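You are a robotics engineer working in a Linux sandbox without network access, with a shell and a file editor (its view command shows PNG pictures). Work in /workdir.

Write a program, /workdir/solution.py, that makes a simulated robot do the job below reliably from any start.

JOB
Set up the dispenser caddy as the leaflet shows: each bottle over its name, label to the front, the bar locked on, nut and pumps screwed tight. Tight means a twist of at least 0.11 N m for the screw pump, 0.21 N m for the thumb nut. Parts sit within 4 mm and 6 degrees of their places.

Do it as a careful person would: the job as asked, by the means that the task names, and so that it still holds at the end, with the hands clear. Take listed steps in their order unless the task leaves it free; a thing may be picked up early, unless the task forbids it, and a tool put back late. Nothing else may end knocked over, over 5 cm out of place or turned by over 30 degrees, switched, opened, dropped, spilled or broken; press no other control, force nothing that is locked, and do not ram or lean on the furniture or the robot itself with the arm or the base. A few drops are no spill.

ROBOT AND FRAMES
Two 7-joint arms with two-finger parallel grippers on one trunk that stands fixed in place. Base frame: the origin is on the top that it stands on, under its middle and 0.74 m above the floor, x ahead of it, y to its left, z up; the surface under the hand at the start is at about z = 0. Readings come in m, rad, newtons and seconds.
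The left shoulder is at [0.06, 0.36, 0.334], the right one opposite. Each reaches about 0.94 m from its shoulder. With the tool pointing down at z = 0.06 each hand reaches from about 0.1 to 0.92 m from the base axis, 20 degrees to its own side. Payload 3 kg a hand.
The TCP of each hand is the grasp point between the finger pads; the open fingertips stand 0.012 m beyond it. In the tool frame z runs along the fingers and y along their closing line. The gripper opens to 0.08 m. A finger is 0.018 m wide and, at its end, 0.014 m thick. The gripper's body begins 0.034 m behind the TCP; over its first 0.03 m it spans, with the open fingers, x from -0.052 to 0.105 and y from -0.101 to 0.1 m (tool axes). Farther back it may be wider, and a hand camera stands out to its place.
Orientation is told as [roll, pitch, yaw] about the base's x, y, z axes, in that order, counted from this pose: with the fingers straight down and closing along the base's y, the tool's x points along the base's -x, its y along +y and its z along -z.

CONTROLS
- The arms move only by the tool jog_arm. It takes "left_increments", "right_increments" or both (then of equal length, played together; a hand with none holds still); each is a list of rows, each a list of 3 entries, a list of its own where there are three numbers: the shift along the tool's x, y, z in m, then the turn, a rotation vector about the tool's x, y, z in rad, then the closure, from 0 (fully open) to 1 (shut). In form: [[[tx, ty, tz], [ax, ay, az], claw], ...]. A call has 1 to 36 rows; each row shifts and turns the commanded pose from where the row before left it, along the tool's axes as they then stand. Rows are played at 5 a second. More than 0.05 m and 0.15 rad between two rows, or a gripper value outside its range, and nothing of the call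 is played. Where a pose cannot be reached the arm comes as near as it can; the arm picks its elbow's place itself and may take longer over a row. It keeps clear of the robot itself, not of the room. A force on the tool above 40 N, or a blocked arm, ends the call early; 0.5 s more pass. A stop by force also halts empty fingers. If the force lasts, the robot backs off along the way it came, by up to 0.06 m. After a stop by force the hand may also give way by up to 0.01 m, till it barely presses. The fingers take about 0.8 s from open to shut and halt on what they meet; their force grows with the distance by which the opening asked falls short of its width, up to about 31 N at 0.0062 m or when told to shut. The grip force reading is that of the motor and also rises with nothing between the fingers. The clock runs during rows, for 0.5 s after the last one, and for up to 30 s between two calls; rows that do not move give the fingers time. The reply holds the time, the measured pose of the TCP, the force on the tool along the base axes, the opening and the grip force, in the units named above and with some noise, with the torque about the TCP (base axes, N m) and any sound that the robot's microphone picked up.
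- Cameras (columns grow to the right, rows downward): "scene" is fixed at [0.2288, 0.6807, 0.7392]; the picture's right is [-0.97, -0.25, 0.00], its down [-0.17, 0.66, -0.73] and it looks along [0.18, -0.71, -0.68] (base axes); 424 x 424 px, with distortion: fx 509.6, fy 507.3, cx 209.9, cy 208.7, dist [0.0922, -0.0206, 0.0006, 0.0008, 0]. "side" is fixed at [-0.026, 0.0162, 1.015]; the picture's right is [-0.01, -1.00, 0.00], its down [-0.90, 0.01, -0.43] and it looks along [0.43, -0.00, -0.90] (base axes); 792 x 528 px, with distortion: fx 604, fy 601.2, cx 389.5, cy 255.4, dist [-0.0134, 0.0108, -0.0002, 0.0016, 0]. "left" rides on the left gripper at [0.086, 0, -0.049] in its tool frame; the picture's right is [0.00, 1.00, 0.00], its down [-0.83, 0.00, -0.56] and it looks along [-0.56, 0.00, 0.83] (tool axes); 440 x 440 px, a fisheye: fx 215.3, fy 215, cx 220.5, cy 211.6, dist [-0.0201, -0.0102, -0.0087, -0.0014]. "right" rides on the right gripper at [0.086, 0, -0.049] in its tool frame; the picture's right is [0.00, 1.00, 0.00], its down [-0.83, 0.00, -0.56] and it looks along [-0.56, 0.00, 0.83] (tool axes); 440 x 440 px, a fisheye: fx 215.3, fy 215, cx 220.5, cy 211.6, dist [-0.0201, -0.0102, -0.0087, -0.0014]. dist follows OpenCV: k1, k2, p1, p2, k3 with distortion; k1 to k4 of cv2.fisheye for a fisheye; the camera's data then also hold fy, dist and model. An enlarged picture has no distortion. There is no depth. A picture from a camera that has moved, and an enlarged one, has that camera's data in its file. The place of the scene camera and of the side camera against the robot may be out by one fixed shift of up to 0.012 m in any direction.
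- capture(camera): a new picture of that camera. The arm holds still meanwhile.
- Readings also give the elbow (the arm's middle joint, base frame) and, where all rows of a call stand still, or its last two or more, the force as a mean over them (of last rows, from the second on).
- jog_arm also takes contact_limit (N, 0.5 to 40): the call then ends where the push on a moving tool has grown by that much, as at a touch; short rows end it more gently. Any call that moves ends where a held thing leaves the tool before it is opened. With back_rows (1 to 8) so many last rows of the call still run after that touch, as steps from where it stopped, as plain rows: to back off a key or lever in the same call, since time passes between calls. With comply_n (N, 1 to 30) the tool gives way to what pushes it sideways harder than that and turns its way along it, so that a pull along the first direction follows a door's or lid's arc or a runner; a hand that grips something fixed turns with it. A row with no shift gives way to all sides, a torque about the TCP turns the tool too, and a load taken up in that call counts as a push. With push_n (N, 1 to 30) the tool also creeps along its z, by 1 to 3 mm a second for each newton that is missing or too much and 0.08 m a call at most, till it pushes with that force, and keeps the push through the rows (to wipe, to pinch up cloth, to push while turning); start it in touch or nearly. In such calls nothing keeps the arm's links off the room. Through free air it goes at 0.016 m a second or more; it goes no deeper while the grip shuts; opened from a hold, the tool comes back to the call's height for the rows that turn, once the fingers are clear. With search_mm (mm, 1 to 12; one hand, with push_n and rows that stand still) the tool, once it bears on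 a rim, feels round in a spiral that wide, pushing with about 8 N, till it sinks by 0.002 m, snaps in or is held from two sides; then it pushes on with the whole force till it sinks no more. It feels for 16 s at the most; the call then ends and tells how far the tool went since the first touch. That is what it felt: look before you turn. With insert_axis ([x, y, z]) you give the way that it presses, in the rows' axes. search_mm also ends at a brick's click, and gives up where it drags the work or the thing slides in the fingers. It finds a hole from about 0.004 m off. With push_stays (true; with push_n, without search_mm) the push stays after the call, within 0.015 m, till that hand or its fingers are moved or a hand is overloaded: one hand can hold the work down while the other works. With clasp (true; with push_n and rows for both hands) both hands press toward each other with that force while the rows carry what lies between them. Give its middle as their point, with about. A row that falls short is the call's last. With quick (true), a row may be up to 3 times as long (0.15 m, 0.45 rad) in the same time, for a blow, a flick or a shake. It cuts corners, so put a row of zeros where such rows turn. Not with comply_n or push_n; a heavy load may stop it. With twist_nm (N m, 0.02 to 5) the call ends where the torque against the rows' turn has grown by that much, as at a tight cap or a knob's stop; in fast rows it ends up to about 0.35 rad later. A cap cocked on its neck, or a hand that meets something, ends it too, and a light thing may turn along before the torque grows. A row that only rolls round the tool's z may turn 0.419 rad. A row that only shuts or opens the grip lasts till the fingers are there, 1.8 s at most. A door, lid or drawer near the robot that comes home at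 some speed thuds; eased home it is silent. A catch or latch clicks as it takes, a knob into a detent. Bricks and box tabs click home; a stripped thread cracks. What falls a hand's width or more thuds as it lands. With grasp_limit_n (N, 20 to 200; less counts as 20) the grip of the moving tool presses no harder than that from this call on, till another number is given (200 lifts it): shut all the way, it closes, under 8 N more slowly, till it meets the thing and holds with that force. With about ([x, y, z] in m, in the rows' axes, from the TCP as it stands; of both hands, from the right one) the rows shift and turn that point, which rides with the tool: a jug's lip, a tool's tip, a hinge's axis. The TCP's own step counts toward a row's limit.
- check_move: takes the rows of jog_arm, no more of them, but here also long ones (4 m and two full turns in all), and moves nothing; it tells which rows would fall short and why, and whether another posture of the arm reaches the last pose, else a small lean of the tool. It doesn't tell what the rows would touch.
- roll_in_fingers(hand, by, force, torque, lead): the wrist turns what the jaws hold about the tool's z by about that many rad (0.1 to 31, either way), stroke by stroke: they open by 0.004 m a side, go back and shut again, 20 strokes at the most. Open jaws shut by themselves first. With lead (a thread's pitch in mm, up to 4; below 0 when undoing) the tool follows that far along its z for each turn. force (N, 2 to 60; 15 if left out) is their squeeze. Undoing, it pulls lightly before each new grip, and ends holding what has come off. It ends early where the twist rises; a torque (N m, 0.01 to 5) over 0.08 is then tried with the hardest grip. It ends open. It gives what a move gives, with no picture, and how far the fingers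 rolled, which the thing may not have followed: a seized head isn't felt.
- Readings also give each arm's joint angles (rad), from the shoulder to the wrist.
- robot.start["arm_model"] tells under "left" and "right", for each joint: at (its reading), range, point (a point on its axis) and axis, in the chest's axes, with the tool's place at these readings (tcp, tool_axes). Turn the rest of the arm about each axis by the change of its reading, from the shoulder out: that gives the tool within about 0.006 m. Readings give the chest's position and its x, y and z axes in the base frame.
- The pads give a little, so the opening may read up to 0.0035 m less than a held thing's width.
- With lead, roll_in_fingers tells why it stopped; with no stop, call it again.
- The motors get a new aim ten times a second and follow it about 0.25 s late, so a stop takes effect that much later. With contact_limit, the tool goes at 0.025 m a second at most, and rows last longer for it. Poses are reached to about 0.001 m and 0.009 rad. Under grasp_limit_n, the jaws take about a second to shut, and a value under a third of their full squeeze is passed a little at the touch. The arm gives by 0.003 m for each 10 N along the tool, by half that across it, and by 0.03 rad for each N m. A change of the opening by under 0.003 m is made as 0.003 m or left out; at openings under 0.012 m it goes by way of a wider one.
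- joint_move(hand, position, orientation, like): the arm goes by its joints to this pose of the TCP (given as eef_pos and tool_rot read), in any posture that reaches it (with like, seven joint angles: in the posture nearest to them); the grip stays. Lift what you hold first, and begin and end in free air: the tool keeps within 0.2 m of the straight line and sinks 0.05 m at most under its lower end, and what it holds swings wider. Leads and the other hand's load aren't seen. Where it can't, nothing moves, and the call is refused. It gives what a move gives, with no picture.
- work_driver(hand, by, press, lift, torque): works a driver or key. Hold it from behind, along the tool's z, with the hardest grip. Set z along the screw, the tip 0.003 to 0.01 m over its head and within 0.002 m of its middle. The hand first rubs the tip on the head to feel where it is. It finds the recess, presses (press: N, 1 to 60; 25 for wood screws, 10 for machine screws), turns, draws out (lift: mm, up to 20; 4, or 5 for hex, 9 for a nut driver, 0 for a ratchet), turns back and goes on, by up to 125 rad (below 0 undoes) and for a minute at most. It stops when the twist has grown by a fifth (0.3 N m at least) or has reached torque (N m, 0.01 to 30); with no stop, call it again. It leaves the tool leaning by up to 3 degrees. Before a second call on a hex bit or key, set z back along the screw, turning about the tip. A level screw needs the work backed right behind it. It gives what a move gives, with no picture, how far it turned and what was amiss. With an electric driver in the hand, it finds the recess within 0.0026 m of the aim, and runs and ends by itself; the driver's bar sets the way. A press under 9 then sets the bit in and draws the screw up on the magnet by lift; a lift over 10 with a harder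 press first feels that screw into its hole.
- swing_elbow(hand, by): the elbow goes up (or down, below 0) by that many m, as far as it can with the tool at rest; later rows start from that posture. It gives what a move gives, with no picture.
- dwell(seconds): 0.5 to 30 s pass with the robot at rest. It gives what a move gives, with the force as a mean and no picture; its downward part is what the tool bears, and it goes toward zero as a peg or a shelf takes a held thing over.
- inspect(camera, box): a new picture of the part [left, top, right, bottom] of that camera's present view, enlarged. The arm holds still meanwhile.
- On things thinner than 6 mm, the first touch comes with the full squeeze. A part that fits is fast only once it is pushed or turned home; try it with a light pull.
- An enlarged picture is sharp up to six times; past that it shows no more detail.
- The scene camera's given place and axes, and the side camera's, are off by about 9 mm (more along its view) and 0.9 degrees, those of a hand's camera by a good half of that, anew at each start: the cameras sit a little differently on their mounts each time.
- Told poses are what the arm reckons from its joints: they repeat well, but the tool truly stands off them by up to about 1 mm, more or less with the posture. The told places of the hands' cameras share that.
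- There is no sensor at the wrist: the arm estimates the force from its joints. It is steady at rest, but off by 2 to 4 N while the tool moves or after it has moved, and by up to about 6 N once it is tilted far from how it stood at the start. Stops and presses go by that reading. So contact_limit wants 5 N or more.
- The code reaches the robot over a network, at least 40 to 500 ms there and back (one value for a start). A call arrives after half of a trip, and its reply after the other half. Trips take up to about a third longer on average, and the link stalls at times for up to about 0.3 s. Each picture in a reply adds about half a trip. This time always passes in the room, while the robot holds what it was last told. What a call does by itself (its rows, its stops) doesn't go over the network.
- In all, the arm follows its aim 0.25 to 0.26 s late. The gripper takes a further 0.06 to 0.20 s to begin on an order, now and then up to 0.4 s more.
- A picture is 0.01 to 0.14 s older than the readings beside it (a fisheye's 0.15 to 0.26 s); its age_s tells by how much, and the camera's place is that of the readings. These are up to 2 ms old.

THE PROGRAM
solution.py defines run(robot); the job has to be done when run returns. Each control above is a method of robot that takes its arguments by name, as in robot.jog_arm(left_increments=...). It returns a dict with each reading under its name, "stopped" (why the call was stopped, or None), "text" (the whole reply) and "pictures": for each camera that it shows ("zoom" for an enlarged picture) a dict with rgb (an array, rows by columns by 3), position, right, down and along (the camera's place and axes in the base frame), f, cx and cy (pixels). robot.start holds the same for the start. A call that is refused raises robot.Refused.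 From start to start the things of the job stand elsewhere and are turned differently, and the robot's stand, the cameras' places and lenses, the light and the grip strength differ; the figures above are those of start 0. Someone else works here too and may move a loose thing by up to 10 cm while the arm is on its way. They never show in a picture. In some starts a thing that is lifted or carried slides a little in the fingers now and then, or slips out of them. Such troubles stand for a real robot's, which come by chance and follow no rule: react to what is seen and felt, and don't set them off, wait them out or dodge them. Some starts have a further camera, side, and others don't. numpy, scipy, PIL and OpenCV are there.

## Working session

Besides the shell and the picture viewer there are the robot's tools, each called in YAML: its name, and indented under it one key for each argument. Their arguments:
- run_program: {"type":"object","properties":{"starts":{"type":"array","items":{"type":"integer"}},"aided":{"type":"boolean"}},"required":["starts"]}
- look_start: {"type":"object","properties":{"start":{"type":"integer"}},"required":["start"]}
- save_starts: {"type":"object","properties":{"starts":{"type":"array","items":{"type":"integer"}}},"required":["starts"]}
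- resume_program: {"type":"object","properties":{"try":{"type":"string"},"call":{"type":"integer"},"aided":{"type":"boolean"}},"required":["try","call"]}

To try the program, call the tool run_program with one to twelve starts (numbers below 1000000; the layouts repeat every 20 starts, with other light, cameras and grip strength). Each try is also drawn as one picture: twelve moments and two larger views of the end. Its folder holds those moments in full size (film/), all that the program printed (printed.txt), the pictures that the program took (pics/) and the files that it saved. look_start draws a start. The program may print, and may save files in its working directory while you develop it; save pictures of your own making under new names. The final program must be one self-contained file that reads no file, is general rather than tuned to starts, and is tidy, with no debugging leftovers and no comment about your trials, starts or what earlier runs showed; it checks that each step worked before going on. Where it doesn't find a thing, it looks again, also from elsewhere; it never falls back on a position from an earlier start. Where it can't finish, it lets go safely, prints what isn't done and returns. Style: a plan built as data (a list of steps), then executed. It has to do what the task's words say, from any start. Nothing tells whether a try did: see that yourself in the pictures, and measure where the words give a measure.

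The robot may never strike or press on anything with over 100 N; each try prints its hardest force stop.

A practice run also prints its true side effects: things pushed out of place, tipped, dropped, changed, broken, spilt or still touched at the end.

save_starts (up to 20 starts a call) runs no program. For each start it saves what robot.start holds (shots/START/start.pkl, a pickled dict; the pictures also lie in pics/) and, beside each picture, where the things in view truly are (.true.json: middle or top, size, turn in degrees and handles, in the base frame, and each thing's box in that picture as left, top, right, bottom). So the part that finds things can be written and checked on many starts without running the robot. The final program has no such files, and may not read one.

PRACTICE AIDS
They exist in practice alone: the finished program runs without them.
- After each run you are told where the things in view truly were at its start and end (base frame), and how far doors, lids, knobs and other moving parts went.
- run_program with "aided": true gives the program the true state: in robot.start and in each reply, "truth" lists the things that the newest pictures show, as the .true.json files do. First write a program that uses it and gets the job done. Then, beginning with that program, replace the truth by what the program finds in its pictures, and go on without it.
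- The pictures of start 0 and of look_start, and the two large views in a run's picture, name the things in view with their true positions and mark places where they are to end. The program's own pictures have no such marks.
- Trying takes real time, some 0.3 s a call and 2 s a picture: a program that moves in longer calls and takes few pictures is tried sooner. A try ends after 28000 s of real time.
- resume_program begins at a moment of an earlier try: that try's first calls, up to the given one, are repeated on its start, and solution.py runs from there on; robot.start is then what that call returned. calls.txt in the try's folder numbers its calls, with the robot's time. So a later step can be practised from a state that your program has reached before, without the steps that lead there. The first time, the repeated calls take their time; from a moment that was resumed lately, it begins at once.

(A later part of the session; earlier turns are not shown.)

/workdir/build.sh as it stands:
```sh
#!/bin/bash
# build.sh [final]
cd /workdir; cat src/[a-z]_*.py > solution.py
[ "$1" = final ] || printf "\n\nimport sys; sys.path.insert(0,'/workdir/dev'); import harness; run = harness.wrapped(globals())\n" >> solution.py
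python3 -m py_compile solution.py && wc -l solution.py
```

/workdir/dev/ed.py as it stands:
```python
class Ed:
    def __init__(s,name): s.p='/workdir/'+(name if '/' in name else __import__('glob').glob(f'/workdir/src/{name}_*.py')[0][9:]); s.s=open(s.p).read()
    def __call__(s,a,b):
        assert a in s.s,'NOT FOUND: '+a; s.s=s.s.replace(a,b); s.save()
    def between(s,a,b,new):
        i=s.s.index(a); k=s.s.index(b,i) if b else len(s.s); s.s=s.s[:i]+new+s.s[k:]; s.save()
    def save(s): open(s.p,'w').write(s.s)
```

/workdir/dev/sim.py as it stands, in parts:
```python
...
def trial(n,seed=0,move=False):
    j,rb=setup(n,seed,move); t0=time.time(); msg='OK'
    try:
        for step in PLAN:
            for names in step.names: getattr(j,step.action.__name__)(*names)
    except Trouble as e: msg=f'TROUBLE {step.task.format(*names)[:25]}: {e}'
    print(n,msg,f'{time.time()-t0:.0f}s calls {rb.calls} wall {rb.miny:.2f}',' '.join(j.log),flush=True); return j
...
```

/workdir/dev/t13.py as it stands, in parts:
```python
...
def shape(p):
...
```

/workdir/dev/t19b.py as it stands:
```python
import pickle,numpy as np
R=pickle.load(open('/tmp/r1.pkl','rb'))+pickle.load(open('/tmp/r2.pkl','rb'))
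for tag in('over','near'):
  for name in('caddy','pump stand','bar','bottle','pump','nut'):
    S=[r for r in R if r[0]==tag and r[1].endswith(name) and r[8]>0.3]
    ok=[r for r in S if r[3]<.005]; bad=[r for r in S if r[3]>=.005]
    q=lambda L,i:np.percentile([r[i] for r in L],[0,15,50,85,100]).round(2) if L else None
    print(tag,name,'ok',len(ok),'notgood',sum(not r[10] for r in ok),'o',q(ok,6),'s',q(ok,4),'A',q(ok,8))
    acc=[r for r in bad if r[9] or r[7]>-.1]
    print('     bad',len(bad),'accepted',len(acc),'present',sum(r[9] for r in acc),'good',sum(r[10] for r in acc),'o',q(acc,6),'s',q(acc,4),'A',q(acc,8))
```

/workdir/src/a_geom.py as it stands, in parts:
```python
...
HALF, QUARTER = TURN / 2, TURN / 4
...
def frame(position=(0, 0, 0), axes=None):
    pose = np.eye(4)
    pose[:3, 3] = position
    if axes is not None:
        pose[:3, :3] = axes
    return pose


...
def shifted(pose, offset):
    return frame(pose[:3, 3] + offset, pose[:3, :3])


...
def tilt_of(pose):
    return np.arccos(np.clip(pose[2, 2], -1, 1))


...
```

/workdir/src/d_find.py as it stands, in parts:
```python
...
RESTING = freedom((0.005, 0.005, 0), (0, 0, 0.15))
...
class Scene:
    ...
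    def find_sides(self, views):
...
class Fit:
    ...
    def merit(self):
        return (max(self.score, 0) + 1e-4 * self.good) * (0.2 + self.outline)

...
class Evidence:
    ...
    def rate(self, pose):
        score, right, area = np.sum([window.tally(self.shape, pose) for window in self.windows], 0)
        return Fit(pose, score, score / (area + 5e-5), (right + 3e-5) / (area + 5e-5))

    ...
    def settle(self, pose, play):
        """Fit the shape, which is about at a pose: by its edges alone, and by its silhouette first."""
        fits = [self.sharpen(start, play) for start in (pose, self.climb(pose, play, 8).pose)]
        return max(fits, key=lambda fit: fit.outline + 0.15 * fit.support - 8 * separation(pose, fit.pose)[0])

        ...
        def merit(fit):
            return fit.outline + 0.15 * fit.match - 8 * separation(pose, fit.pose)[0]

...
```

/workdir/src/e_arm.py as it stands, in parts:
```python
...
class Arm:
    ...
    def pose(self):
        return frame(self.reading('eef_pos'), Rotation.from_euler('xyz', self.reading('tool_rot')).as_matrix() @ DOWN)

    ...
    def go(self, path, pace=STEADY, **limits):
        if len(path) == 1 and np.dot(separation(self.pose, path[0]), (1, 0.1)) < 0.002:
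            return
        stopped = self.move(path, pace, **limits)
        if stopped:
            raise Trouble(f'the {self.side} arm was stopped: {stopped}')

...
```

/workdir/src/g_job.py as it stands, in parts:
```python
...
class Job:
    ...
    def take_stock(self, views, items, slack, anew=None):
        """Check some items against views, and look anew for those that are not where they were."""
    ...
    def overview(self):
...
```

```bash
cd /workdir/dev && cat > /tmp/e1.py <<'EOF'
from ed import Ed
d=Ed('d')
d('''    outline: float = 0.0    # the share of its outline that lies on edges
''','''    area: float = 0.0       # about how much of it the views show
    outline: float = 0.0    # the share of its outline that lies on edges
''')
d('''score / (area + 5e-5), (right + 3e-5) / (area + 5e-5))''','''score / (area + 5e-5), (right + 3e-5) / (area + 5e-5), area)''')
d('''    def follow(self, pose, plays):''','''    def slide(self, fit):
        """A long shape fits fairly well when it is off lengthwise: see whether it fits better elsewhere on its line."""
        if self.shape.radius < 0.08 or fit.outline > 0.75 or tilt_of(fit.pose) % (HALF - 0.1) > 0.1:
            return fit
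        trials = [self.rate(fit.pose @ frame(side * x * X)) for x in np.arange(0.012, 0.11, 0.012) for side in (-1, 1)]
        other = self.settle(max(trials, key=lambda trial: trial.score).pose, RESTING)
        return other if other.outline > fit.outline + 0.06 and other.score > fit.score else fit

    def follow(self, pose, plays):''')
d('''                best = wider if merit(wider) > merit(best) + 0.05 else best
        return best
''','''                best = wider if merit(wider) > merit(best) + 0.05 else best
        return self.slide(best) if plays[-1] is RESTING else best
''')
d('''    return as_given + [evidence.settle(fit.pose, play) for fit in [best] + sorted(twins, key=lambda fit: -fit.score)[:3]]
''','''    fits = [evidence.settle(fit.pose, play) for fit in [best] + sorted(twins, key=lambda fit: -fit.score)[:3]]
    if play is RESTING:
        fits.append(evidence.slide(max(fits, key=lambda fit: fit.merit)))
    return as_given + fits
''')
g=Ed('g')
g('''        return fit.present or evidence.rate(item.pose).support > -0.1
''','''        return fit.present or fit.area < 0.002 and evidence.rate(item.pose).support > -0.1
''')
g('''        views = self.overview()
        self.scene.find_sides(views)
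        self.take_stock(views, [self.leaflet''','''        for item in self.items:
            item.pose = None
        views = self.overview()
        self.scene.find_sides(views)
        self.take_stock(views, [self.leaflet''')
EOF
PYTHONPATH=. python3 /tmp/e1.py && cd .. && ./build.sh && grep -n "Fit(" src/*.py dev/*.py | head; cat src/e_arm.py
```

```text
2225 solution.py
src/d_find.py:89:        return Fit(pose, score, score / (area + 5e-5), (right + 3e-5) / (area + 5e-5), area)
src/d_find.py:173:    best = Fit()
# ------------------------------------------------------------------- arms

STEADY, EASY, SLOW, GENTLE = (0.025, 0.14), (0.005, 0.095), (0.005, 0.05), (0.001, 0.02)    # length and angle of a row
FULL_OPENING = 0.08
LIGHTEST, HARDEST = 20, 200     # limits of the grip
STANDOFF = 0.07     # how far from a part the hand stands ready
ROOMY = 0.02        # the gap to be kept while the arm swings
SIDESTEPS = [0 * Z] + [0.06 * compass(angle) for angle in angles(6)]
OVERHANG = 0.08     # how far the arm may go beyond the right side of the table
PARKING = {'left': frame((0.32, 0.56, 0.52), DOWN), 'right': frame((0.36, -0.36, 0.56), DOWN)}
FLANKS = np.array([(0, -0.08, -0.06), (0, 0.08, -0.06)])    # points of a hand that keep away from the other arm's foot
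LEVERS = np.array([0.4, 0.4, 0.3, 0.3, 0.1, 0.15, 0.1])     # about how far each joint moves the hand per radian


class Trouble(Exception):
    """Something did not go as it should."""


def backed(pose, distance=STANDOFF):
    return pose @ frame(-distance * Z)


def line_of(points, count=5):
    """Points spread along the lines that join some points."""
    return np.vstack([np.linspace(a, b, count) for a, b in zip(points, points[1:])])


class Room:
    """What a moving arm has to keep clear of: things, walls and the other arm where that is parked."""

    def __init__(self, scene):
        self.scene = scene
        self.points = np.vstack([apply(thing.pose, thing.shape.skin) for thing in scene.things])
        self.squares = np.sum(self.points ** 2, 1)
        self.complete = all(thing.pose is not None for thing in scene.members if isinstance(thing, Item))

    def around(self, centre, radius):
        return self.points[self.points @ (2 * centre) - self.squares > centre @ centre - radius ** 2]

    def gap(self, thing):
        """How far a thing is from other things and the walls, up to 0.04."""
        shape = thing.shape
        local = apply(inverse(thing.pose), self.around(thing.middle, shape.radius + 0.04))
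        near = local[((local < shape.low - 0.04) | (local > shape.high + 0.04)) @ np.ones(3) == 0]
        return min(shape.distance(near).min() if len(near) else 1, 0.04, self.wall_gap(thing.corners))

    def wall_gap(self, points):
        return min(points[:, 1].min() - self.scene.right + OVERHANG, self.scene.back - points[:, 0].max())

    def arm_gap(self, arm, pose):
        wrist, elbow = arm.joints(pose)
        along = elbow - wrist
        offsets = self.around(wrist + 0.35 * along, 0.25) - wrist
        offsets -= np.clip(offsets @ along / (along @ along), 0, 0.7)[:, None] * along
        apart = np.linalg.norm(arm.skeleton(pose)[:, None] - arm.other.parked_skeleton, axis=2).min()
        nearest = min(np.linalg.norm(offsets, axis=1).min(initial=1), wrist[2], self.wall_gap(np.array([wrist, elbow])))
        flanks = apply(pose, FLANKS)
        from_foot = np.hypot(*(flanks - arm.other.shoulder).T[:2]) - np.interp(flanks[:, 2], (0.1, 0.15), (0.16, 0.185))
        return min(nearest - 0.07, 0.4 * (apart - 0.212), from_foot.min())

    def clearance(self, arm, poses, opening, load=None, hopeless=0.0):
        """The least gap on a way of the hand; a load is a thing with its pose in the tool's frame."""
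        least = 0.04
        for pose in poses:
            hand = hand_at(pose, opening)
            least = min(least, self.gap(hand), self.arm_gap(arm, pose), 4 * hand.corners[:, 2].min())
            if load:
                carried = Thing(load.shape, pose @ load.pose)
                least = min(least, self.gap(carried), carried.corners[:, 2].min())
            if least < hopeless:
                break
        return least


class Linkage:
    """The joints of an arm, from the shoulder to the wrist."""

    def __init__(self, model, chest):
        self.points, self.axes = np.add(model['point'], chest), unit(np.array(model['axis']))
        self.zero, (self.low, self.high) = np.array(model['at']), np.transpose(model['range'])
        self.sense = np.sign(self.axes[0, 2])
        self.tool = frame(np.add(model['tcp'], chest), Rotation.from_matrix(np.transpose(model['tool_axes'])).as_matrix())

    def forward(self, posture):
        """The tool's pose, and a point and the axis of each joint."""
        pose, points, axes = frame(), [], []
        for point, axis, turn in zip(self.points, self.axes, posture - self.zero):
            points.append(apply(pose, point))
            axes.append(pose[:3, :3] @ axis)
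            pose = nudged(pose, np.r_[0, 0, 0, turn * axes[-1]], points[-1])
        return pose @ self.tool, np.array(points), np.array(axes)

    def solve(self, pose, posture):
        """The posture near a given one that reaches a pose with the elbow up, or None."""
        upright = np.array([0, 0, 1, 0, 0.16, 0, 0])
        for _ in range(20):
            tool, points, axes = self.forward(posture)
            miss = step_between(tool, pose, tool[:3, 3]) * np.repeat((300, 60), 3)
            jacobian = np.c_[300 * np.cross(axes, tool[:3, 3] - points), 60 * axes]
            step = np.linalg.solve(jacobian @ jacobian.T + np.diag(upright + 0.05), jacobian @ miss - upright * posture)
            posture = np.clip(posture + step / max(1, 2 * np.abs(step).max()), self.low + 0.06, self.high - 0.06)
            if np.abs(step).max() < 0.01 and np.linalg.norm(miss) < 0.5:
                return posture if abs(posture[2]) < 0.5 else None
        return None


class Rig:
    """The robot with its newest readings."""

    def __init__(self, robot):
        self.robot, self.readings = robot, dict(robot.start)
        self.arms = {side: Arm(self, side) for side in SHOULDERS}

    def call(self, control, **arguments):
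        try:
            reply = getattr(self.robot, control)(**arguments)
        except self.robot.Refused as refusal:
            raise Trouble(f'{control} was refused: {refusal}') from refusal
        self.readings.update(reply)
        return reply


class Arm:
    def __init__(self, rig, side):
        self.rig, self.side, self.shoulder, self.camera = rig, side, SHOULDERS[side], Camera()
        self.closure = float(np.clip(1 - self.opening / FULL_OPENING, 0, 1))
        self.linkage = Linkage(rig.readings['arm_model'][side], rig.readings['chest position'])
        self.held = self.grasp = self.held_width = None

    def reading(self, name):
        return np.array(self.rig.readings[f'{self.side}_{name}'], float)

    @property
    def pose(self):
        return frame(self.reading('eef_pos'), Rotation.from_euler('xyz', self.reading('tool_rot')).as_matrix() @ DOWN)

    @property
    def opening(self):
        return float(self.reading('gripper_width'))

    @property
    def load(self):
        return self.held and Thing(self.held.shape, inverse(self.grasp))

    @property
    def other(self):
        return next(arm for arm in self.rig.arms.values() if arm is not self)

    @cached_property
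    def parked_skeleton(self):
        return self.skeleton(PARKING[self.side])

    def twist(self, pose):
        """How far the wrist is turned from the middle of its range."""
        axes = rotation(-heading(pose[:3, 3] - self.shoulder) * Z) @ pose[:3, :3] @ DOWN
        return wrap(self.linkage.sense * heading(rotation(turn_onto(axes[:, 2], Z)) @ axes[:, 0]) - TURN / 8)

    def posture(self, pose):
        guess = [self.linkage.sense * heading(pose[:3, 3] - self.shoulder), 0, 0, 2.2, 0, 1, -self.twist(pose) - TURN / 8]
        return self.linkage.solve(pose, np.array(guess))

    def joints(self, pose, elbow=None):
        """About where the wrist and the elbow are at a pose."""
        axis = pose[:3, 2]
        flange = pose[:3, 3] - 0.2104 * axis
        outward = compass(heading(flange - self.shoulder)) + 0.3 * Z if elbow is None else flange - elbow
        wrist = flange - 0.088 * unit(outward - (outward @ axis) * axis)
        span, direction = np.linalg.norm(wrist - self.shoulder), unit(wrist - self.shoulder)
        along = (span ** 2 + 0.3266 ** 2 - 0.3928 ** 2) / (2 * span)
        rise = np.sqrt(max(0.3266 ** 2 - along ** 2, 0)) * unit(Z - direction[2] * direction)
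        return wrist, self.shoulder + along * direction + rise

    def skeleton(self, pose):
        wrist, elbow = self.joints(pose)
        return line_of([self.shoulder, elbow, wrist, apply(pose, -0.2 * Z), apply(pose, -0.06 * Z)])

    def strain(self, pose):
        """How awkward a pose is for this arm; infinite where it is out of reach."""
        wrist, twist, lean = self.joints(pose)[0], abs(self.twist(pose)), HALF - tilt_of(pose)
        span, apart = (np.linalg.norm(wrist - self.shoulder * (1, sign, 1)) for sign in (1, -1))
        if twist > 2.6 or lean > 1.05 or not 0.18 < span < 0.715:
            return np.inf
        excess = (twist - 1.9) / 0.6, (0.31 - span) / 0.06, (span - 0.6) / 0.08, (0.48 - apart) / 0.12
        return sum(max(value, 0) ** 2 for value in excess) + 2 * lean ** 2 + 0.5 * span

    def body(self):
        elbow = self.reading('elbow')
        wrist = self.joints(self.pose, elbow)[0]
        return [hand_at(self.pose, self.opening), limb(self.shoulder, elbow, 0.085), limb(elbow, wrist, 0.075)]

    def perch(self, pose, height, room, opening, load):
        """A pose at a height, with room all round, that is a straight line away; or None."""
        needed = min(0.003, room.clearance(self, [pose], opening) - 0.002)
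        for aside in SIDESTEPS:
            top = shifted(pose, max(height - pose[2, 3], 0) * Z + aside)
            line = between(pose, top, 0.02, 1)[::-1]
            if (room.clearance(self, [top], opening, load) > ROOMY
                    and room.clearance(self, line, opening, load if aside.any() else None, needed) > needed
                    and all(self.posture(pose) is not None for pose in line[::3]
                            if pose is line[0] or separation(pose, self.pose)[0] > 0.04)):
                return top
        return None

    def route(self, start, goal, room, opening, load=None):
        """The lowest clear way, or None: straight to a first pose, by the joints to the last but one, and straight on."""
        for height in (0, 0.08, 0.13, 0.17) * room.complete + (0.21, 0.26, 0.31, 0.37, 0.44):
            last = self.perch(goal, height, room, opening, load)
            first = last is not None and self.perch(start, height, room, opening, load)
            if not np.ndim(first):
                continue
            midway = self.linkage.forward((self.posture(first) + self.posture(last)) / 2)[0]
            outward = 0.08 * compass(heading(midway[:3, 3] - self.shoulder))
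            for detour in ([], [shifted(midway, outward)], [shifted(midway, -outward)]):
                postures = [self.posture(pose) for pose in [first, *detour, last]]
                poses = (self.linkage.forward(posture)[0] for a, b in zip(postures, postures[1:])
                         for posture in np.linspace(a, b, int(np.abs(b - a) @ LEVERS / 0.03) + 2))
                if all(map(np.ndim, postures)) and room.clearance(self, poses, opening, load, ROOMY) > ROOMY:
                    return [first, *detour, last, goal]
        return None

    def travel(self, route):
        self.go(route[:1])
        posture = self.posture(route[0])
        if np.abs(self.reading('joint angles') - posture).max() > 0.25:
            self.swing(route[0], posture)
        for stop in route[1:-1]:
            last, posture = posture, self.posture(stop)
            for halt in np.linspace(last, posture, int(np.abs(posture - last)[:6].max() / 0.7) + 2)[1:-1]:
                self.swing(self.linkage.forward(halt)[0], halt)
            self.swing(stop, posture)
        self.go(route[-1:])

    def swing(self, pose, posture):
        """Go to a pose by the joints or, where the robot will not, by rows along the same way."""
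        orientation = Rotation.from_matrix(pose[:3, :3] @ DOWN).as_euler('xyz')
        try:
            stopped = self.rig.call('joint_move', hand=self.side, position=pose[:3, 3].tolist(),
                                    orientation=orientation.tolist(), like=posture.tolist())['stopped']
        except Trouble:
            way = np.linspace(self.reading('joint angles'), posture, 8)[1:-1]
            stopped = self.move([self.linkage.forward(halt)[0] for halt in way] + [pose], STEADY)
        self.follow_load()
        if stopped:
            raise Trouble(f'the {self.side} arm was stopped: {stopped}')

    def rows(self, poses):
        steps = [inverse(a) @ b for a, b in zip([self.pose] + poses, poses)]
        rows = [[step[:3, 3].round(6).tolist(), rotation_vector(step[:3, :3]).round(6).tolist(), self.closure]
                for step in steps]
        return {f'{self.side}_increments': rows}

    def reaches(self, *poses):
        verdicts = (self.rig.call('check_move', **self.rows([pose]))['text'] for pose in poses)
        return (all(self.posture(pose) is not None for pose in poses)
                and all('every row is in reach' in text or 'another posture' in text for text in verdicts))

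    def move(self, path, pace, **limits):
        """Follow a path; returns why the robot stopped on the way, or None."""
        setbacks = 0
        while path:
            poses = along_path([self.pose] + path, *pace)
            now, path = poses[:36], poses[36:]
            stopped = self.rig.call('jog_arm', **self.rows(now), **limits)['stopped']
            self.follow_load()
            if stopped:
                return stopped
            misses = [np.dot(separation(self.pose, pose), (1, 0.15)) for pose in now]
            if misses[-1] > 0.012:
                setbacks, path = setbacks + 1, now[np.argmin(misses):] + path
                if setbacks > 3:
                    raise Trouble(f'the {self.side} arm cannot get there')
        return None

    def go(self, path, pace=STEADY, **limits):
        if len(path) == 1 and np.dot(separation(self.pose, path[0]), (1, 0.1)) < 0.002:
            return
        stopped = self.move(path, pace, **limits)
        if stopped:
            raise Trouble(f'the {self.side} arm was stopped: {stopped}')

    def trim(self, pose):
        """Take up what the last move has left over."""
        for _ in range(2):
            if np.dot(separation(self.pose, pose), (1, 0.08)) > 0.0006:
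                self.go([pose, pose], SLOW)

    def follow_load(self):
        if self.held:
            item, item.pose = self.held, self.pose @ inverse(self.grasp)
            if abs(self.opening - self.held_width) > 0.006 or self.opening < 0.0007:
                self.held = item.pose = None
                raise Trouble(f'the {item.name} has slipped')

    def grip(self, opening, force=HARDEST):
        self.closure = float(1 - opening / FULL_OPENING)
        self.rig.call('jog_arm', **self.rows([self.pose]), grasp_limit_n=force)
        self.rig.call('dwell', seconds=0.6)

    def open(self):
        if self.closure and not self.held:
            self.grip(FULL_OPENING)

    def take(self, part, grasp, force=HARDEST):
        """Go in to a part from where the hand stands ready, and shut the fingers on it."""
        hand = part.pose @ grasp
        if not self.move([backed(hand, STANDOFF - 0.005), backed(hand, 0.01), hand], SLOW, contact_limit=12):
            self.trim(hand)
        if separation(self.pose, hand)[0] > 0.003:
            raise Trouble(f'the fingers met something on their way to the {part.name}')
        self.grip(0, force)
        if abs(self.opening - part.width(grasp)) > 0.004:
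            raise Trouble(f'the fingers did not close on the {part.name}')
        self.held, self.grasp, self.held_width = part, inverse(part.pose) @ self.pose, self.opening

    def turn(self, sweep, pitch, pace, **limits):
        """Turn what the fingers hold, pressing lightly and following its thread; returns why the robot stopped, or None."""
        start = self.pose @ frame(0.0008 * Z)
        return self.move([start @ standing(angle * pitch / TURN * Z, angle) for angle in np.linspace(0, sweep, 3)], pace, **limits)

    def draw(self, hand, shift):
        """Go in from where the hand stands ready, press the fingertips on what is there and draw it along."""
        self.move([backed(hand, 0.01), backed(hand, -0.006)], SLOW, contact_limit=7)
        self.go([shifted(self.pose, shift)], SLOW, push_n=8)
        self.go([backed(self.pose)], SLOW)

    def let_go(self):
        self.held = None
        if self.closure == 1:
            self.grip(min(self.opening + FINGER_ROOM, FULL_OPENING))
        clear = backed(self.pose)
        if self.move([clear], SLOW, contact_limit=12):
            self.pull_free()
            self.go([clear], SLOW, contact_limit=12)

    def pull_free(self):
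        """Get a finger out of the ribs of a part by a light, steady pull."""
        for lift in (0.014, 0.006, 0.005, 0.005, 0.005):
            self.go([backed(self.pose, lift)], SLOW)
            self.rig.call('dwell', seconds=15)
            if self.reading('contact_force')[2] > -7:
                return
        raise Trouble(f'a finger of the {self.side} hand is caught')

    def abandon(self):
        """Lower what is in the fingers onto whatever is under it, and let go."""
        if self.closure == 1:
            self.held = None
            self.move([shifted(self.pose, -self.pose[2, 3] * Z)], SLOW, contact_limit=7)
            self.let_go()

    def look(self, points=None):
        """A view of the hand's camera, with the part around some points enlarged."""
        self.rig.call('dwell', seconds=0.6)
        self.follow_load()
        picture = self.rig.call('capture', camera=self.side)['pictures'][self.side]
        view = View(picture, self.camera, [thing for arm in self.rig.arms.values() for thing in arm.body()])
        if points is not None:
            pixels = np.clip(view.project(points), 0, view.size)
            half = int(np.clip(np.ptp(pixels, axis=0).max() / 2 + 12, 37, 150))
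            centre = np.clip((pixels.min(0) + pixels.max(0)) / 2, half, view.size - half).astype(int)
            zoom = self.rig.call('inspect', camera=self.side, box=np.r_[centre - half, centre + half].tolist())
            view.detail = View(zoom['pictures']['zoom'], self.camera, view.screens)
        return view
```

```bash
cd /workdir/dev && cat > /tmp/e1.py <<'EOF'
from ed import Ed
g=Ed('g')
g('''            arm.go([shifted(arm.pose, max(0.43 - arm.pose[2, 3], 0) * Z)])
        for item''','''            arm.camera.error = frame()
            arm.go([shifted(arm.pose, max(0.43 - arm.pose[2, 3], 0) * Z)])
        for item''')
EOF
PYTHONPATH=. python3 /tmp/e1.py && cd .. && ./build.sh && cd dev && export OMP_NUM_THREADS=1 && (time python3 t19.py /tmp/r1.pkl 036_start20 036_start25 036_start31 036_start32 > /tmp/o1 2>&1 & time python3 t19.py /tmp/r2.pkl 036_start34 036_start35 036_start36 031_start8 > /tmp/o2 2>&1; wait); tail -3 /tmp/o1 /tmp/o2; sed -i 's/r\[9\] or r\[7\]>-.1/r[9] or r[7]>-.1 and r[8]<20/' t19b.py; python3 t19b.py
```

```text
2226 solution.py
over caddy ok 39 notgood 0 o [0.79 0.79 0.88 0.88 0.89] s [0.48 0.52 0.6  0.61 0.69] A [305.07 359.93 364.33 369.89 379.63]
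     bad 1 accepted 0 present 0 good 0 o None s None A None
over pump stand ok 40 notgood 0 o [0.63 0.77 0.8  0.83 0.85] s [0.82 0.83 0.85 0.89 0.91] A [267.06 284.7  315.05 340.21 362.21]
     bad 0 accepted 0 present 0 good 0 o None s None A None
over bar ok 38 notgood 0 o [0.77 0.79 0.89 0.91 0.91] s [0.88 0.9  0.92 0.95 0.95] A [154.44 158.51 161.45 164.88 167.31]
     bad 2 accepted 1 present 1 good 1 o [0.53 0.53 0.53 0.53 0.53] s [0.78 0.78 0.78 0.78 0.78] A [165.25 165.25 165.25 165.25 165.25]
over bottle ok 48 notgood 4 o [0.55 0.68 0.75 0.81 0.87] s [0.38 0.49 0.59 0.73 0.77] A [64.71 70.08 84.87 90.15 99.56]
     bad 0 accepted 0 present 0 good 0 o None s None A None
over pump ok 26 notgood 0 o [0.62 0.64 0.72 0.75 0.78] s [0.6  0.62 0.67 0.72 0.76] A [19.01 20.98 23.21 25.14 27.02]
     bad 0 accepted 0 present 0 good 0 o None s None A None
over nut ok 16 notgood 0 o [0.7  0.8  0.82 0.84 0.85] s [0.64 0.65 0.71 0.75 0.77] A [14.26 14.9  16.68 17.68 17.97]
     bad 0 accepted 0 present 0 good 0 o None s None A None
near caddy ok 28 notgood 15 o [0.8  0.8  0.83 0.87 0.88] s [0.09 0.17 0.24 0.48 0.51] A [ 39.88  81.24  95.58 160.22 172.66]
     bad 12 accepted 10 present 10 good 4 o [0.5  0.55 0.62 0.8  0.8 ] s [-0.05  0.05  0.24  0.38  0.38] A [43.63 71.09 81.42 97.91 99.45]
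near pump stand ok 13 notgood 0 o [0.76 0.78 0.83 0.86 0.92] s [0.03 0.7  0.73 0.77 0.85] A [ 0.36 25.88 44.47 48.84 49.97]
     bad 27 accepted 27 present 27 good 27 o [0.58 0.77 0.81 0.84 0.85] s [0.02 0.28 0.73 0.81 0.84] A [ 0.32  5.8  35.68 52.03 74.64]
near bar ok 19 notgood 5 o [0.75 0.76 0.79 0.81 0.83] s [0.35 0.39 0.67 0.75 0.77] A [13.19 14.74 40.99 74.1  93.34]
     bad 21 accepted 21 present 21 good 8 o [0.58 0.75 0.78 0.83 0.83] s [0.   0.47 0.52 0.65 0.69] A [ 4.16 11.77 16.13 29.   32.56]
near bottle ok 48 notgood 0 o [0.63 0.71 0.74 0.79 0.84] s [0.46 0.57 0.76 0.85 0.89] A [ 46.63  61.53  82.15 118.9  127.24]
     bad 0 accepted 0 present 0 good 0 o None s None A None
near pump ok 11 notgood 11 o [0.59 0.61 0.67 0.7  0.72] s [-0.67 -0.58 -0.36 -0.3  -0.3 ] A [2.01 2.34 3.74 4.25 4.39]
     bad 13 accepted 7 present 7 good 0 o [0.66 0.67 0.69 0.76 0.79] s [-0.55 -0.42 -0.34 -0.18 -0.18] A [1.73 2.17 3.89 4.32 4.4 ]
near nut ok 7 notgood 7 o [0.65 0.7  0.76 0.83 0.83] s [0.12 0.14 0.32 0.35 0.36] A [2.14 2.35 5.35 5.54 5.65]
     bad 9 accepted 9 present 9 good 0 o [0.77 0.79 0.84 0.86 0.87] s [0.29 0.31 0.33 0.39 0.39] A [2.11 2.37 2.56 4.87 5.51]
real	1m56.377s
user	1m54.427s
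sys	0m0.770s

real	1m59.330s
user	3m52.113s
sys	0m1.674s
tail: option used in invalid context -- 3
```

```bash
cd /workdir && cat src/f_plan.py; cat dev/t16.py; cat dev/harness.py
```

```text
# ---------------------------------------------------------- planning moves

SNUG = 0.0015
BACKS = (0, 0.0025, 0.005, 0.0095, 0.018, 0.025)   # how far short of a grip's spot the hand may stay


@dataclass(eq=False)
class Place:
    """Where a part can be put: a pose on another thing or, with no anchor, on the table."""
    offset: np.ndarray
    anchor: Item = None
    stops: tuple = (0.025,)     # heights above it from which the hand takes aim
    slack: float = 0.003        # how much higher the part may come to rest
    cost: float = 0.0           # how awkward it is to go on from here
    aside: float = 0.0          # how far the hand steps aside at the first stop to see past the part
    thread: float = 0.0         # how far the part is screwed down from here
    turned: float = 0.0         # the angle by which the part that sits here has been screwed in
    first_yaw: float = 0.0      # its yaw on the anchor before that

    @property
    def pose(self):
        return self.anchor.pose @ self.offset if self.anchor else self.offset

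    def entrance(self, grasp):
        return shifted(self.pose, self.stops[0] * Z) @ grasp @ frame(self.aside * Y)

    def threaded(self, pose):
        """A screw part's pose, set upright and no lower than its thread goes."""
        return standing(np.r_[pose[:2, 3], max(pose[2, 3], self.pose[2, 3] - self.thread)], heading(pose[:3, 0]))

    def holds(self, part):
        """Whether a part sits here; a screwed part may have any yaw, and may have sunk along its thread."""
        if part.pose is None or self.anchor.pose is None:
            return False
        step = step_between(self.pose, part.pose, part.pose[:3, 3])
        turn = tilt_of(part.pose) if part.sides > 4 else np.linalg.norm(step[3:])
        return np.hypot(*step[:2]) < 0.004 and -0.0035 - self.thread < step[2] < 0.0035 and turn < 0.1


def hand_fits(arm, pose, opening, room):
    """How much room the hand has on its way in to a pose, or out of it."""
    return room.clearance(arm, [backed(pose, back) for back in (0, 0.012, 0.025, 0.045, STANDOFF)], opening)


def cramp(gap):
    return max(0.008 - gap, 0) / 0.006 if gap > SNUG else np.inf


def holds_on(part, pose, fineness=1):
    """For each direction from which the hand can come at a part: costs and grasps, the hand's poses in its frame."""
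    up, holds = pose[2, :3], []
    level = heading(up) if abs(up[2]) < 0.98 else 0.0
    for sides in {grip.sides for grip in part.grips if fineness > 1 or grip.sides <= part.sides}:
        offers = [(0.3 * rank + 40 * back, grip.spot, back) for rank, grip in enumerate(part.grips) if grip.sides == sides
                  for back in BACKS if back < 0.01 or part.shape.distance(grip.spot[None]) < 0.003 - back]
        if not sides:
            holds += [[(3, backed(frame(offers[0][1], rotation(side * Z) @ rotation(end * X)), 0.0163))]
                      for side in level + angles(24) for end in (QUARTER, -QUARTER)]
        for side, lean in itertools.product(level + angles(sides * fineness) if sides > 4 else angles(sides), angles(24 * fineness)):
            axes = rotation(side * Z) @ rotation(lean * Y) @ DOWN
            holds.append([(cost, backed(frame(spot, axes), back)) for cost, spot, back in offers])
    return [[(cost + 4 * abs(up @ grasp[:3, 1]), grasp) for cost, grasp in group] for group in holds
            if up @ group[0][1][:3, 2] < -0.55 and abs(up @ group[0][1][:3, 1]) < 0.6]


def cheapest_first(options, refine):
    """Refine options, each a cost and more and the cheapest first, into dearer variants; yields these in that order."""
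    waiting, count = [], itertools.count()
    for option in itertools.chain(options, [(np.inf,)]):
        while waiting and waiting[0][0] <= option[0]:
            yield heapq.heappop(waiting)[2]
        if option[0] == np.inf:
            return
        for variant in refine(*option):
            if variant[0] < np.inf:
                heapq.heappush(waiting, (variant[0], next(count), variant))


def ways_out(part, room):
    """Lists of offsets along which a part comes free of its neighbours, the plainest first."""
    axis = part.pose[:3, 2]
    ways = [[(0.03 - part.shape.low[2]) * axis]] if axis[2] > 0.95 else []
    ways.append([0.04 * Z])
    for distance, direction in itertools.product((0.02, 0.045, 0.075, 0.11), [axis, -axis, *map(compass, angles(12))]):
        slide = 0.003 * Z + distance * direction
        if slide[2] > 0:
            ways.append([0.003 * Z, slide, slide + 0.04 * Z])
    allowed = min(room.gap(part), 0) - 0.0015
    for way in ways:
        poses = along_path([shifted(part.pose, offset) for offset in [0 * Z] + way + [way[-1] + 0.1 * Z]], 0.005, 1)
        if all(room.gap(Thing(part.shape, pose)) > allowed for pose in poses):
            yield way


def ways_along(part, arms, room):
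    """Shifts along the table that leave a part easier to take, the best first."""
    grasps = [grasp for group in holds_on(part, part.pose) for _, grasp in group[3::4]]
    grasps = grasps[::len(grasps) // 30 + 1]

    def ease(shift):
        hands = [(arm, shifted(part.pose, shift) @ grasp, part.opening(grasp)) for arm in arms for grasp in grasps]
        return sum(1 / (1 + arm.strain(hand)) for arm, hand, opening in hands
                   if arm.strain(hand) < np.inf and room.clearance(arm, [hand], opening) > 0.004)

    allowed, present, rated = min(room.gap(part), 0.003) - 0.002, ease(0 * Z), []
    for direction in heading(part.pose[:3, 0] if abs(part.pose[2, 2]) > 0.5 else part.pose[:3, 2]) + angles(16):
        for step in range(1, 36):
            shift = 0.008 * step * compass(direction)
            moved = Thing(part.shape, shifted(part.pose, shift))
            if room.gap(moved) < allowed or not room.scene.on_table(moved.corners, 0.04).all():
                break
            if step % 5 == 0:
                rated.append(((ease(shift) - present) / (15 + step), shift))
    return [shift for merit, shift in sorted(rated, key=lambda pair: -pair[0]) if merit > 0]


def touches_on(part):
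    """Poses of the hand in which its shut fingertips rest on top of a part."""
    above = [apply(part.pose, grip.spot) + 0.1 * Z for grip in part.grips if grip.width == part.grips[0].width]
    tops = [point - part.entry(point, -Z[None], 0)[0] * Z for point in above]
    for yaw, lean in itertools.product(angles(24), (0, -0.25, 0.25, -0.5, 0.5)):
        axes = rotation(yaw * Z) @ rotation(lean * Y) @ DOWN
        tip = axes @ (-0.009 * np.sign(round(axes[2, 0], 3)), 0, 0.012)
        for top in tops:
            yield frame(top - tip, axes)


def way_to_place(arm, part, grasp, start, place, room):
    """The hand's route with a part to the entrance of a place, or None where it does not fit."""
    hand, entrance = place.pose @ grasp, place.entrance(grasp)
    gap = room.clearance(arm, between(hand, entrance, 0.015, 1), part.width(grasp))
    if min(gap, hand_fits(arm, hand, part.opening(grasp), room)) > SNUG and arm.posture(backed(hand)) is not None:
        return arm.route(start, entrance, room, part.width(grasp), Thing(part.shape, inverse(grasp)))
    return None


class Picks:
    """The ways of taking a part out of a scene that holds everything else; each arm comes with a cost."""

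    def __init__(self, part, scene, arms, fineness=1):
        self.part, self.rest, self.room = part, Room(scene), Room(replace(scene, members=scene.members + [part]))
        self.holds, self.ways = holds_on(part, part.pose, fineness), list(itertools.islice(ways_out(part, self.rest), 5))
        hands = [part.pose @ group[0][1] for group in self.holds]
        self.starts = sorted(((cost + arm.strain(hand) + 2 * part.tried(arm, hand), arm, i)
                              for arm, cost in arms.items() for i, hand in enumerate(hands)), key=lambda start: start[0])
        self.leaving, self.in_reach = lru_cache(None)(self.leaving), lru_cache(None)(self.in_reach)

    def leaving(self, arm, i, k):
        """How cramped a hold is, and the way out with it, or None."""
        grasp = self.holds[i][k][1]
        hand = self.part.pose @ grasp
        cost = cramp(hand_fits(arm, hand, self.part.opening(grasp), self.room))
        for way in self.ways if cost < np.inf and arm.posture(hand) is not None else ():
            poses = along_path([shifted(hand, offset) for offset in [0 * Z] + way], 0.012, 1)
            if self.rest.clearance(arm, poses, self.part.width(grasp)) > SNUG:
                return cost, way
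        return np.inf, None

    def in_reach(self, arm, i, k):
        grasp = self.holds[i][k][1]
        return arm.route(PARKING[arm.side], backed(self.part.pose @ grasp), self.room, self.part.opening(grasp)) is not None

    def destinations(self, places, cost, arm, i):
        if any(self.leaving(arm, i, k)[1] for k in range(len(self.holds[i]))):
            for place in places:
                yield cost + arm.strain(place.pose @ self.holds[i][0][1]) + place.cost, arm, i, place

    def variants(self, cost, arm, i, place):
        found = []
        for k, (extra, grasp) in enumerate(self.holds[i]):
            tight, way = self.leaving(arm, i, k)
            if way:
                tight += cramp(hand_fits(arm, place.pose @ grasp, self.part.opening(grasp), self.rest))
                found.append((cost + extra + tight, arm, i, k, way, place))
                if tight == 0:
                    break
        return sorted(found, key=lambda variant: variant[0])[:2]

    def towards(self, places):
        """Arm, grasp, way out and place for bringing the part to one of some places, the best first."""
        options = cheapest_first(cheapest_first(self.starts, partial(self.destinations, places)), self.variants)
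        for _, arm, i, k, way, place in itertools.islice((option for option in options if self.in_reach(*option[1:4])), 40):
            grasp = self.holds[i][k][1]
            if way_to_place(arm, self.part, grasp, shifted(self.part.pose @ grasp, way[-1]), place, self.rest):
                yield arm, grasp, way, place


def free_spots(room):
    """For each arm, the three spots of the table within easy reach that have the most room around them."""
    low = room.points[room.points[:, 2] < 0.2, :2]
    for shoulder in SHOULDERS.values():
        spots = np.array([shoulder * (1, 1, 0) + reach * compass(bearing)
                          for reach in np.arange(0.3, 0.56, 0.03) for bearing in np.arange(-1.5, 1.55, 0.1)])
        spots = spots[room.scene.on_table(spots, 0.1)]
        merits = np.array([min(np.linalg.norm(low - spot[:2], axis=1).min(), room.wall_gap(spot[None]) - 0.06, 0.16)
                           - 0.05 * np.linalg.norm(spot[:2] - (0.35, 0.7 * shoulder[1])) for spot in spots])
        for _ in range(3):
            best = spots[merits.argmax()]
            merits -= np.linalg.norm(spots - best, axis=1) < 0.12
            yield best


def places_as_held(part, grasp, room):
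    """Places on the table that keep the hand upright, however the part lies in it."""
    for spot, yaw in itertools.product(free_spots(room), angles(8)):
        pose = standing(spot, yaw) @ DOWN @ inverse(grasp)
        yield Place(shifted(pose, max(-lowest(part.shape, pose), 0.018) * Z), slack=0.02)


def rated_places(part, places, onward, room):
    """The places that have room for a part, each with the cost of the best of some onward holds there."""
    grasps = np.reshape([grasp for _, _, grasp in onward], (-1, 4, 4))

    def onward_cost(place):
        hands = place.pose @ grasps
        level = np.flatnonzero((np.abs(hands[:, 2, 1]) < 0.3) & (hands[:, 2, 2] < -0.55))
        for cost, i in sorted((onward[i][0] + onward[i][1].strain(hands[i]), i) for i in level)[:6]:
            poses = [hands[i], backed(hands[i]), shifted(backed(hands[i]), 0.05 * Z)]
            if cost < 30 and room.clearance(onward[i][1], poses, part.opening(grasps[i])) > 0.004:
                return cost
        return 30

    return [replace(place, cost=place.cost + onward_cost(place)) for place in places
            if place.anchor or np.isclose(place.pose[2, 3], REST_TOP) or room.gap(Thing(part.shape, place.pose)) > 0.03]


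def final_holds(part, arms, room, leans):
    """Cost, arm and grasp of the best ways of holding a part at its goals, with a lean in some range."""
    options = [(arm.strain(goal.pose @ grasp), arm, grasp, goal.pose @ grasp) for goal in part.goals for arm in arms
               for grasp in (group[:4][-1][1] for group in holds_on(part, goal.pose)) if leans[0] < HALF - tilt_of(grasp) < leans[1]]
    options = ((cost + cramp(hand_fits(arm, hand, part.opening(grasp), room)), arm, grasp)
               for cost, arm, grasp, hand in sorted(options, key=lambda option: option[0])
               if cost < np.inf and arm.posture(backed(hand)) is not None)
    return list(itertools.islice((option for option in options if option[0] < np.inf), 60))


def viewpoints(centre):
    """Cost, eye and the hand's poses that put its camera there with a point in view."""
    for azimuth, slant, distance in itertools.product(angles(16), (0.5, 0.8), (0.22, 0.3, 0.4)):
        eye = centre + distance * (np.sin(slant) * compass(azimuth) + np.cos(slant) * Z)
        for dip, skew in ((0, 0), (-0.3, 0), (0.3, 0), (0, -0.6), (0, 0.6)):
            axes = rotation((azimuth + HALF + skew) * Z) @ rotation((CAMERA_SLANT - slant + dip) * Y) @ DOWN
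            yield 5 * distance + abs(dip) + abs(skew), tuple(eye), frame(eye - axes @ CAMERA, axes)


def marks_on(item):
    """Points of an item that are worth seeing, with the directions that they face."""
    if item.sides == 4:
        return map(np.array, zip(*[(grid[i, j], outward) for grid, outward in label_faces(item)
                                   for i in (0, -1) for j in (0, -1)]))
    outward = np.array([compass(angle) for angle in angles(16)])
    return apply(item.pose, item.spot) + 0.012 * outward, outward


"""t16.py RUN STATE item[:lost] call,call ... : find an item anew on recorded views, from a recorded state"""
import sys; sys.path.insert(0,'/workdir/dev')
import bench,t6
from bench import *
run='/workdir/runs/'+sys.argv[1]; groups=[list(map(int,a.split(','))) for a in sys.argv[4:]]; name,*lost=sys.argv[3].split(':')
V,M=views_of(run,min(map(min,groups))-6,max(map(max,groups))+2); S=pickle.load(open(f'{run}/state_{sys.argv[2]}.pkl','rb'))
for s,(e,t) in zip(('left','right'),S['cams']): M[s].error,M[s].table=e,t
g=vars(t6); P=harness.instrument(g,harness.Replay(run+'/calls.pkl',0),False,None)
if os.environ.get('DBG'): g['hook'](g,'best_of',lambda r,item,poses,*a:[print('      cand',len(poses),f's{f.support:.2f} m{f.match:.2f} o{f.outline:.2f} sc{f.score*1e4:.1f}',g['err'](item,f.pose)) for f in r])
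for grp in groups:
    j=g['Job'](P); j.rest.pose=S['rest']; j.scene.left,j.scene.right,j.scene.back=S['table']
    for i,p in zip(j.all,S['poses']): i.pose=p
    for i,o in S['fitted']: j.fit_in(j.all[i],o)
    views=[max((v for v in V if v.i<=c),key=lambda v:v.i) for c in grp]
    for v in views:
        if v.truth: P.note('x',{},dict(truth=v.truth,pictures={'a':1}))
    it=j.all[int(name)] if name.isdigit() else j.bottles.get(name) or getattr(j,name)
    if lost: it.pose=None
    j.take_stock(views,[it],.001,it); print('  ->',g['err'](it))
    if os.environ.get('PIC'): cv2.imwrite('v/a.png',grid([cv2.resize(draw(w,[t for t in j.items if t.pose is not None and t is not j.leaflet],sc=1),(440,440),interpolation=cv2.INTER_AREA) for v in views for w in (v,v.detail or v)],4))
"""dev only: wraps the program's namespace with logging; also replays logs offline"""
import pickle,time,os,sys,traceback,builtins,numpy as np,cv2
np.set_printoptions(precision=2,suppress=True,linewidth=220)
TN={'caddy':'dispenser caddy','bar':'locking bar','nut':'thumb nut','pump':'screw pump'}
def pack(r):
    r=dict(r); r['pictures']={k:dict(p,rgb=cv2.imencode('.png',np.asarray(p['rgb']))[1]) for k,p in (r.get('pictures') or {}).items()}; return r
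def unpack(r):
    r=dict(r); r['pictures']={k:dict(p,rgb=cv2.imdecode(p['rgb'],1)) for k,p in r['pictures'].items()}; return r
def records(path):
    with open(path,'rb') as f:
        while True:
            try: yield pickle.load(f)
            except (EOFError,pickle.UnpicklingError): return
class Stop(BaseException): pass
class Proxy:
    def __init__(s,robot,out,save=True):
        s.r=robot; s.Refused=robot.Refused; s.n=0; s.out=out; s.truth={}; s.t=0
        s.f=open('calls.pkl','wb') if save else None
        s.start=s.note('start',{},robot.start)
    def note(s,name,k,r):
        if s.f: pickle.dump((name,k,pack(r)),s.f); s.f.flush()
        if r.get('truth') and r.get('pictures'):
            for n in {t['name'] for t in r['truth']}:
                new=[t for t in r['truth'] if t['name']==n]
                s.truth[n]=new+([t for t in s.truth.get(n,[]) if all(np.linalg.norm(np.subtract(t['centre'],u['centre']))>.02 for u in new)][:3-len(new)] if n=='screw pump' else [])
        s.t=r.get('t',s.t)
        return {k:v for k,v in r.items() if k!='truth'}
    def __getattr__(s,name):
        def f(**k):
            s.n+=1
            try: r=getattr(s.r,name)(**k)
            except s.Refused as e:
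                s.out('REFUSED',name,e)
                if s.f: pickle.dump((name,k,dict(refused=str(e),pictures={})),s.f)
                raise
            if isinstance(s.r,Replay): s.n=s.r.i
            ex=[x for x in r['text'].split('\n') if x.strip() and not x.startswith(('left_','right_','chest','t:','head pan','truth')) and 'joints allow' not in x and 'every row' not in x and not x.startswith('hardest press') and 'another posture' not in x]
            if ex and name not in('capture','inspect'):
                h=k.get('hand') or ('left' if 'left_increments' in k else 'right')
                s.out('   >',name,h[0],r.get(h+'_eef_pos'),r.get(h+'_contact_force'),' | '.join(ex).replace("the force on the tool changed by as much as was asked; the commanded pose now lies on the row's line, as far along as the tool got",'CONTACT')[:230])
            return s.note(name,k,r)
        return f
class Replay:
    class Refused(Exception): pass
    def __init__(s,path,stop=10**9):
        s.R=list(records(path)); s.i=0; s.start=unpack(s.R[0][2]); s.stop=stop
    def __getattr__(s,name):
        def f(**k):
            while name!='check_move' and s.i+1<len(s.R) and s.R[s.i+1][0]=='check_move': s.i+=1
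            if s.i+1>=min(len(s.R),s.stop+1): raise Stop('end of log')
            if s.R[s.i+1][0]!=name:
                if name=='check_move': return dict(text='every row is in reach')
                raise Stop(f'diverged at {s.i+1}: {name} vs {s.R[s.i+1][0]}')
            s.i+=1; r=s.R[s.i][2]
            if 'refused' in r: raise s.Refused(r['refused'])
            return unpack(r)
        return f
def instrument(g,robot,save=True,logfile='log.txt'):
    F=open(logfile,'w') if logfile else sys.stdout; t0=time.time(); P=None
    def out(*a): builtins.print(f'[{P.n if P else 0:4d} {P.t if P else 0:5.0f} {time.time()-t0:4.0f}]',*a,file=F,flush=True)
    P=Proxy(robot,out,save); g['P']=P; g['out']=out
    def pr(*a):
        out('##',*a)
        if isinstance(a[-1],Exception) and not isinstance(a[-1],g['Trouble']): out('BUG',traceback.format_exc())
        if save and not str(a[0]).startswith('done'): builtins.print(P.n,*a)
    g['print']=pr
    def err(item,pose=None):
        pose=item.pose if pose is None else pose
        if pose is None: return 'None'
        m=g['apply'](pose,(item.shape.low+item.shape.high)/2); T=P.truth.get(TN.get(item.name,item.name)); tilt=np.degrees(g['tilt_of'](pose)); yaw=np.degrees(g['heading'](pose[:3,0]))
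        s=f'{(pose[:3,3]*1e3).round(1)} y{yaw:.0f} t{tilt:.1f}'
        if T:
            t=min(T,key=lambda t:np.linalg.norm(t['centre']-m)); s+=f' err{((m-t["centre"])*1e3).round(1)} dy{(yaw-t["yaw"]+180)%360-180:.0f} T{t["tilt"]}'
        return s
    g['err']=err; last={}
    def wrap(owner,name,after=None,before=None):
        fn=owner[name] if isinstance(owner,dict) else getattr(owner,name)
        def w(*a,**k):
            if before: before(*a,**k)
            r=fn(*a,**k)
            if after: after(r,*a,**k)
            return r
        if isinstance(owner,dict): owner[name]=w
        else: setattr(owner,name,w)
    g['hook']=wrap; J=g['Job']; fs=lambda f:f's{f.support:.1f} m{f.match:.2f} o{f.outline:.2f}'
    wrap(J,'__init__',lambda r,j,*a:g.update(JOB=j))
    E=g['Evidence']; wrap(E,'follow',lambda r,*a:last.update(fit=r))
    wrap(g,'locate',lambda r,item,gs,views,sc:out(f' locate {item.name} v{len(views)}',fs(r),f'sc{r.score*1e4:.0f}',err(item,r.pose) if r.pose is not None else None))
    wrap(J,'confirm',lambda r,j,item,*a:(not r or not last['fit'].present) and out(' confirm',item.name,r,fs(last['fit']),err(item)))
    fn=J.refit
    def refit(j,item,*a,**k):
        p0=item.pose
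        try: fn(j,item,*a,**k)
        finally: f=last['fit']; st=g['step_between'](p0,f.pose,p0[:3,3]); out(' refit',item.name,fs(f),'d',(st[:3]*1e3).round(1),np.degrees(st[3:]).round(1),err(item,f.pose))
    J.refit=refit
    wrap(g,'calibrate',lambda r,m,item,*a:out('calibrate',round(r*1e3,2),(m.error[:3,3]*1e3).round(1),(g['rotation_vector'](m.error[:3,:3])*1e3).round(1),err(item)))
    pat=[]
    wrap(g,'lettering',lambda r,*a:pat.append(None if r is None else round(float(r)*1e3,1)))
    wrap(g,'read_label',lambda r,b,*a:(out(' label',r,pat,err(b)),pat.clear()))
    def gr(grasp): return f'spot{(grasp[:3,3]*1e3).round(1)} z{grasp[:3,2].round(2)} x{grasp[:3,0].round(2)}'
    wrap(J,'plan_pick',lambda r,j,part,*a:out('NO PICK',part.name) if not r else out('PICK',part.name,r[0].side,gr(r[1]),'out',(r[2][-1]*1e3).round()))
    wrap(g['Arm'],'draw',lambda r,arm,hand,sh:out('DRAW',arm.side,hand[:3,3].round(3),hand[:3,2].round(2),(sh*1e3).round()))
    wrap(J,'set_down',lambda r,j,arm,pl:out('SET',arm.held.name,r,'z',round((arm.held.pose[2,3]-pl.pose[2,3])*1e3,1),'on',pl.anchor.name if pl.anchor else ('table',pl.pose[:3,3].round(2),pl.pose[2,2].round(1))))
    wrap(J,'plan_stroke',lambda r,j,part,*a:out('TURN',part.name,r[0].side,round(r[2],2),round(float(part.goals[0].turned),2)))
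    def snap(r,j,*a):
        if save: pickle.dump(dict(poses=[i.pose for i in j.all],rest=j.rest.pose,fitted=[(j.all.index(p),o) for p,o in j.fitted.items()],threads=[(p.turned,p.first_yaw) for p in [j.nut.goals[0],*j.necks.values()]],cams=[(a.camera.error,a.camera.table) for a in j.arms],table=(j.scene.left,j.scene.right,j.scene.back)),open(f'state_{P.n}.pkl','wb'))
    wrap(J,'__init__',lambda r,j,*a:setattr(j,'all',list(j.items)))
    wrap(J,'examine',snap); wrap(J,'fit_in',snap); wrap(J,'get_bearings',snap)
    wrap(g['Scene'],'find_sides',lambda r,s,*a:out('table',round(s.left,3),round(s.right,3),round(s.back,3)))
    return P
def restore(g,S):
    J=g['Job']; init=J.__init__
    def new(j,robot):
        init(j,robot); j.rest.pose=S['rest']; [(setattr(p,'turned',t[0]),setattr(p,'first_yaw',t[1])) for p,t in zip([j.nut.goals[0],*j.necks.values()],S['threads'] if isinstance(S.get('threads'),list) else [])]; j.scene.left,j.scene.right,j.scene.back=S['table']
        for i,p in zip(j.all,S['poses']): i.pose=p
        for a,(e,t) in zip(j.arms,S['cams']): a.camera.error,a.camera.table=e,t
        for i,o in S['fitted']: j.fit_in(j.all[i],o)
        P=g['PLAN']; P[0].action=lambda j:os.path.exists('/workdir/dev/extra.py') and exec(open('/workdir/dev/extra.py').read(),dict(g,j=j)); names=list(g['POCKETS'])
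        P[1].names=[(n,) for n in names if j.bottles[n] not in j.fitted]; P[2].names=[()]*(j.bar not in j.fitted); P[3].names=[()]*(j.nut not in j.fitted)
        P[4].names=[(n,) for n in names if not any(p.name=='pump' and abs(o[0,3]-g['POCKETS'][n])<.01 for p,o in j.fitted.items())]
        P[:]=[s for s in P if s.names][:S.get('steps',9)]
    J.__init__=new
def wrapped(g):
    run=g['run']
    def go(robot):
        resumed=robot.start['t']>1
        if resumed:
            folder,n,*steps=open('/workdir/dev/resume.txt').read().split(); folder='/workdir/runs/'+folder; start={}
            for i,(_,_,r) in zip(range(int(n)+1),records(folder+'/calls.pkl')): start.update({k:v for k,v in r.items() if k not in('pictures','refused')})
            robot.start={**start,**robot.start}
        P=instrument(g,robot)
        if resumed: restore(g,dict(pickle.load(open(f'{folder}/state_{n}.pkl','rb')),steps=int(steps[0])+1 if steps else 9))
        try: run(P)
        except Exception: g['out'](traceback.format_exc()); builtins.print(traceback.format_exc()[-600:])
        g['out']('END')
    return go
```

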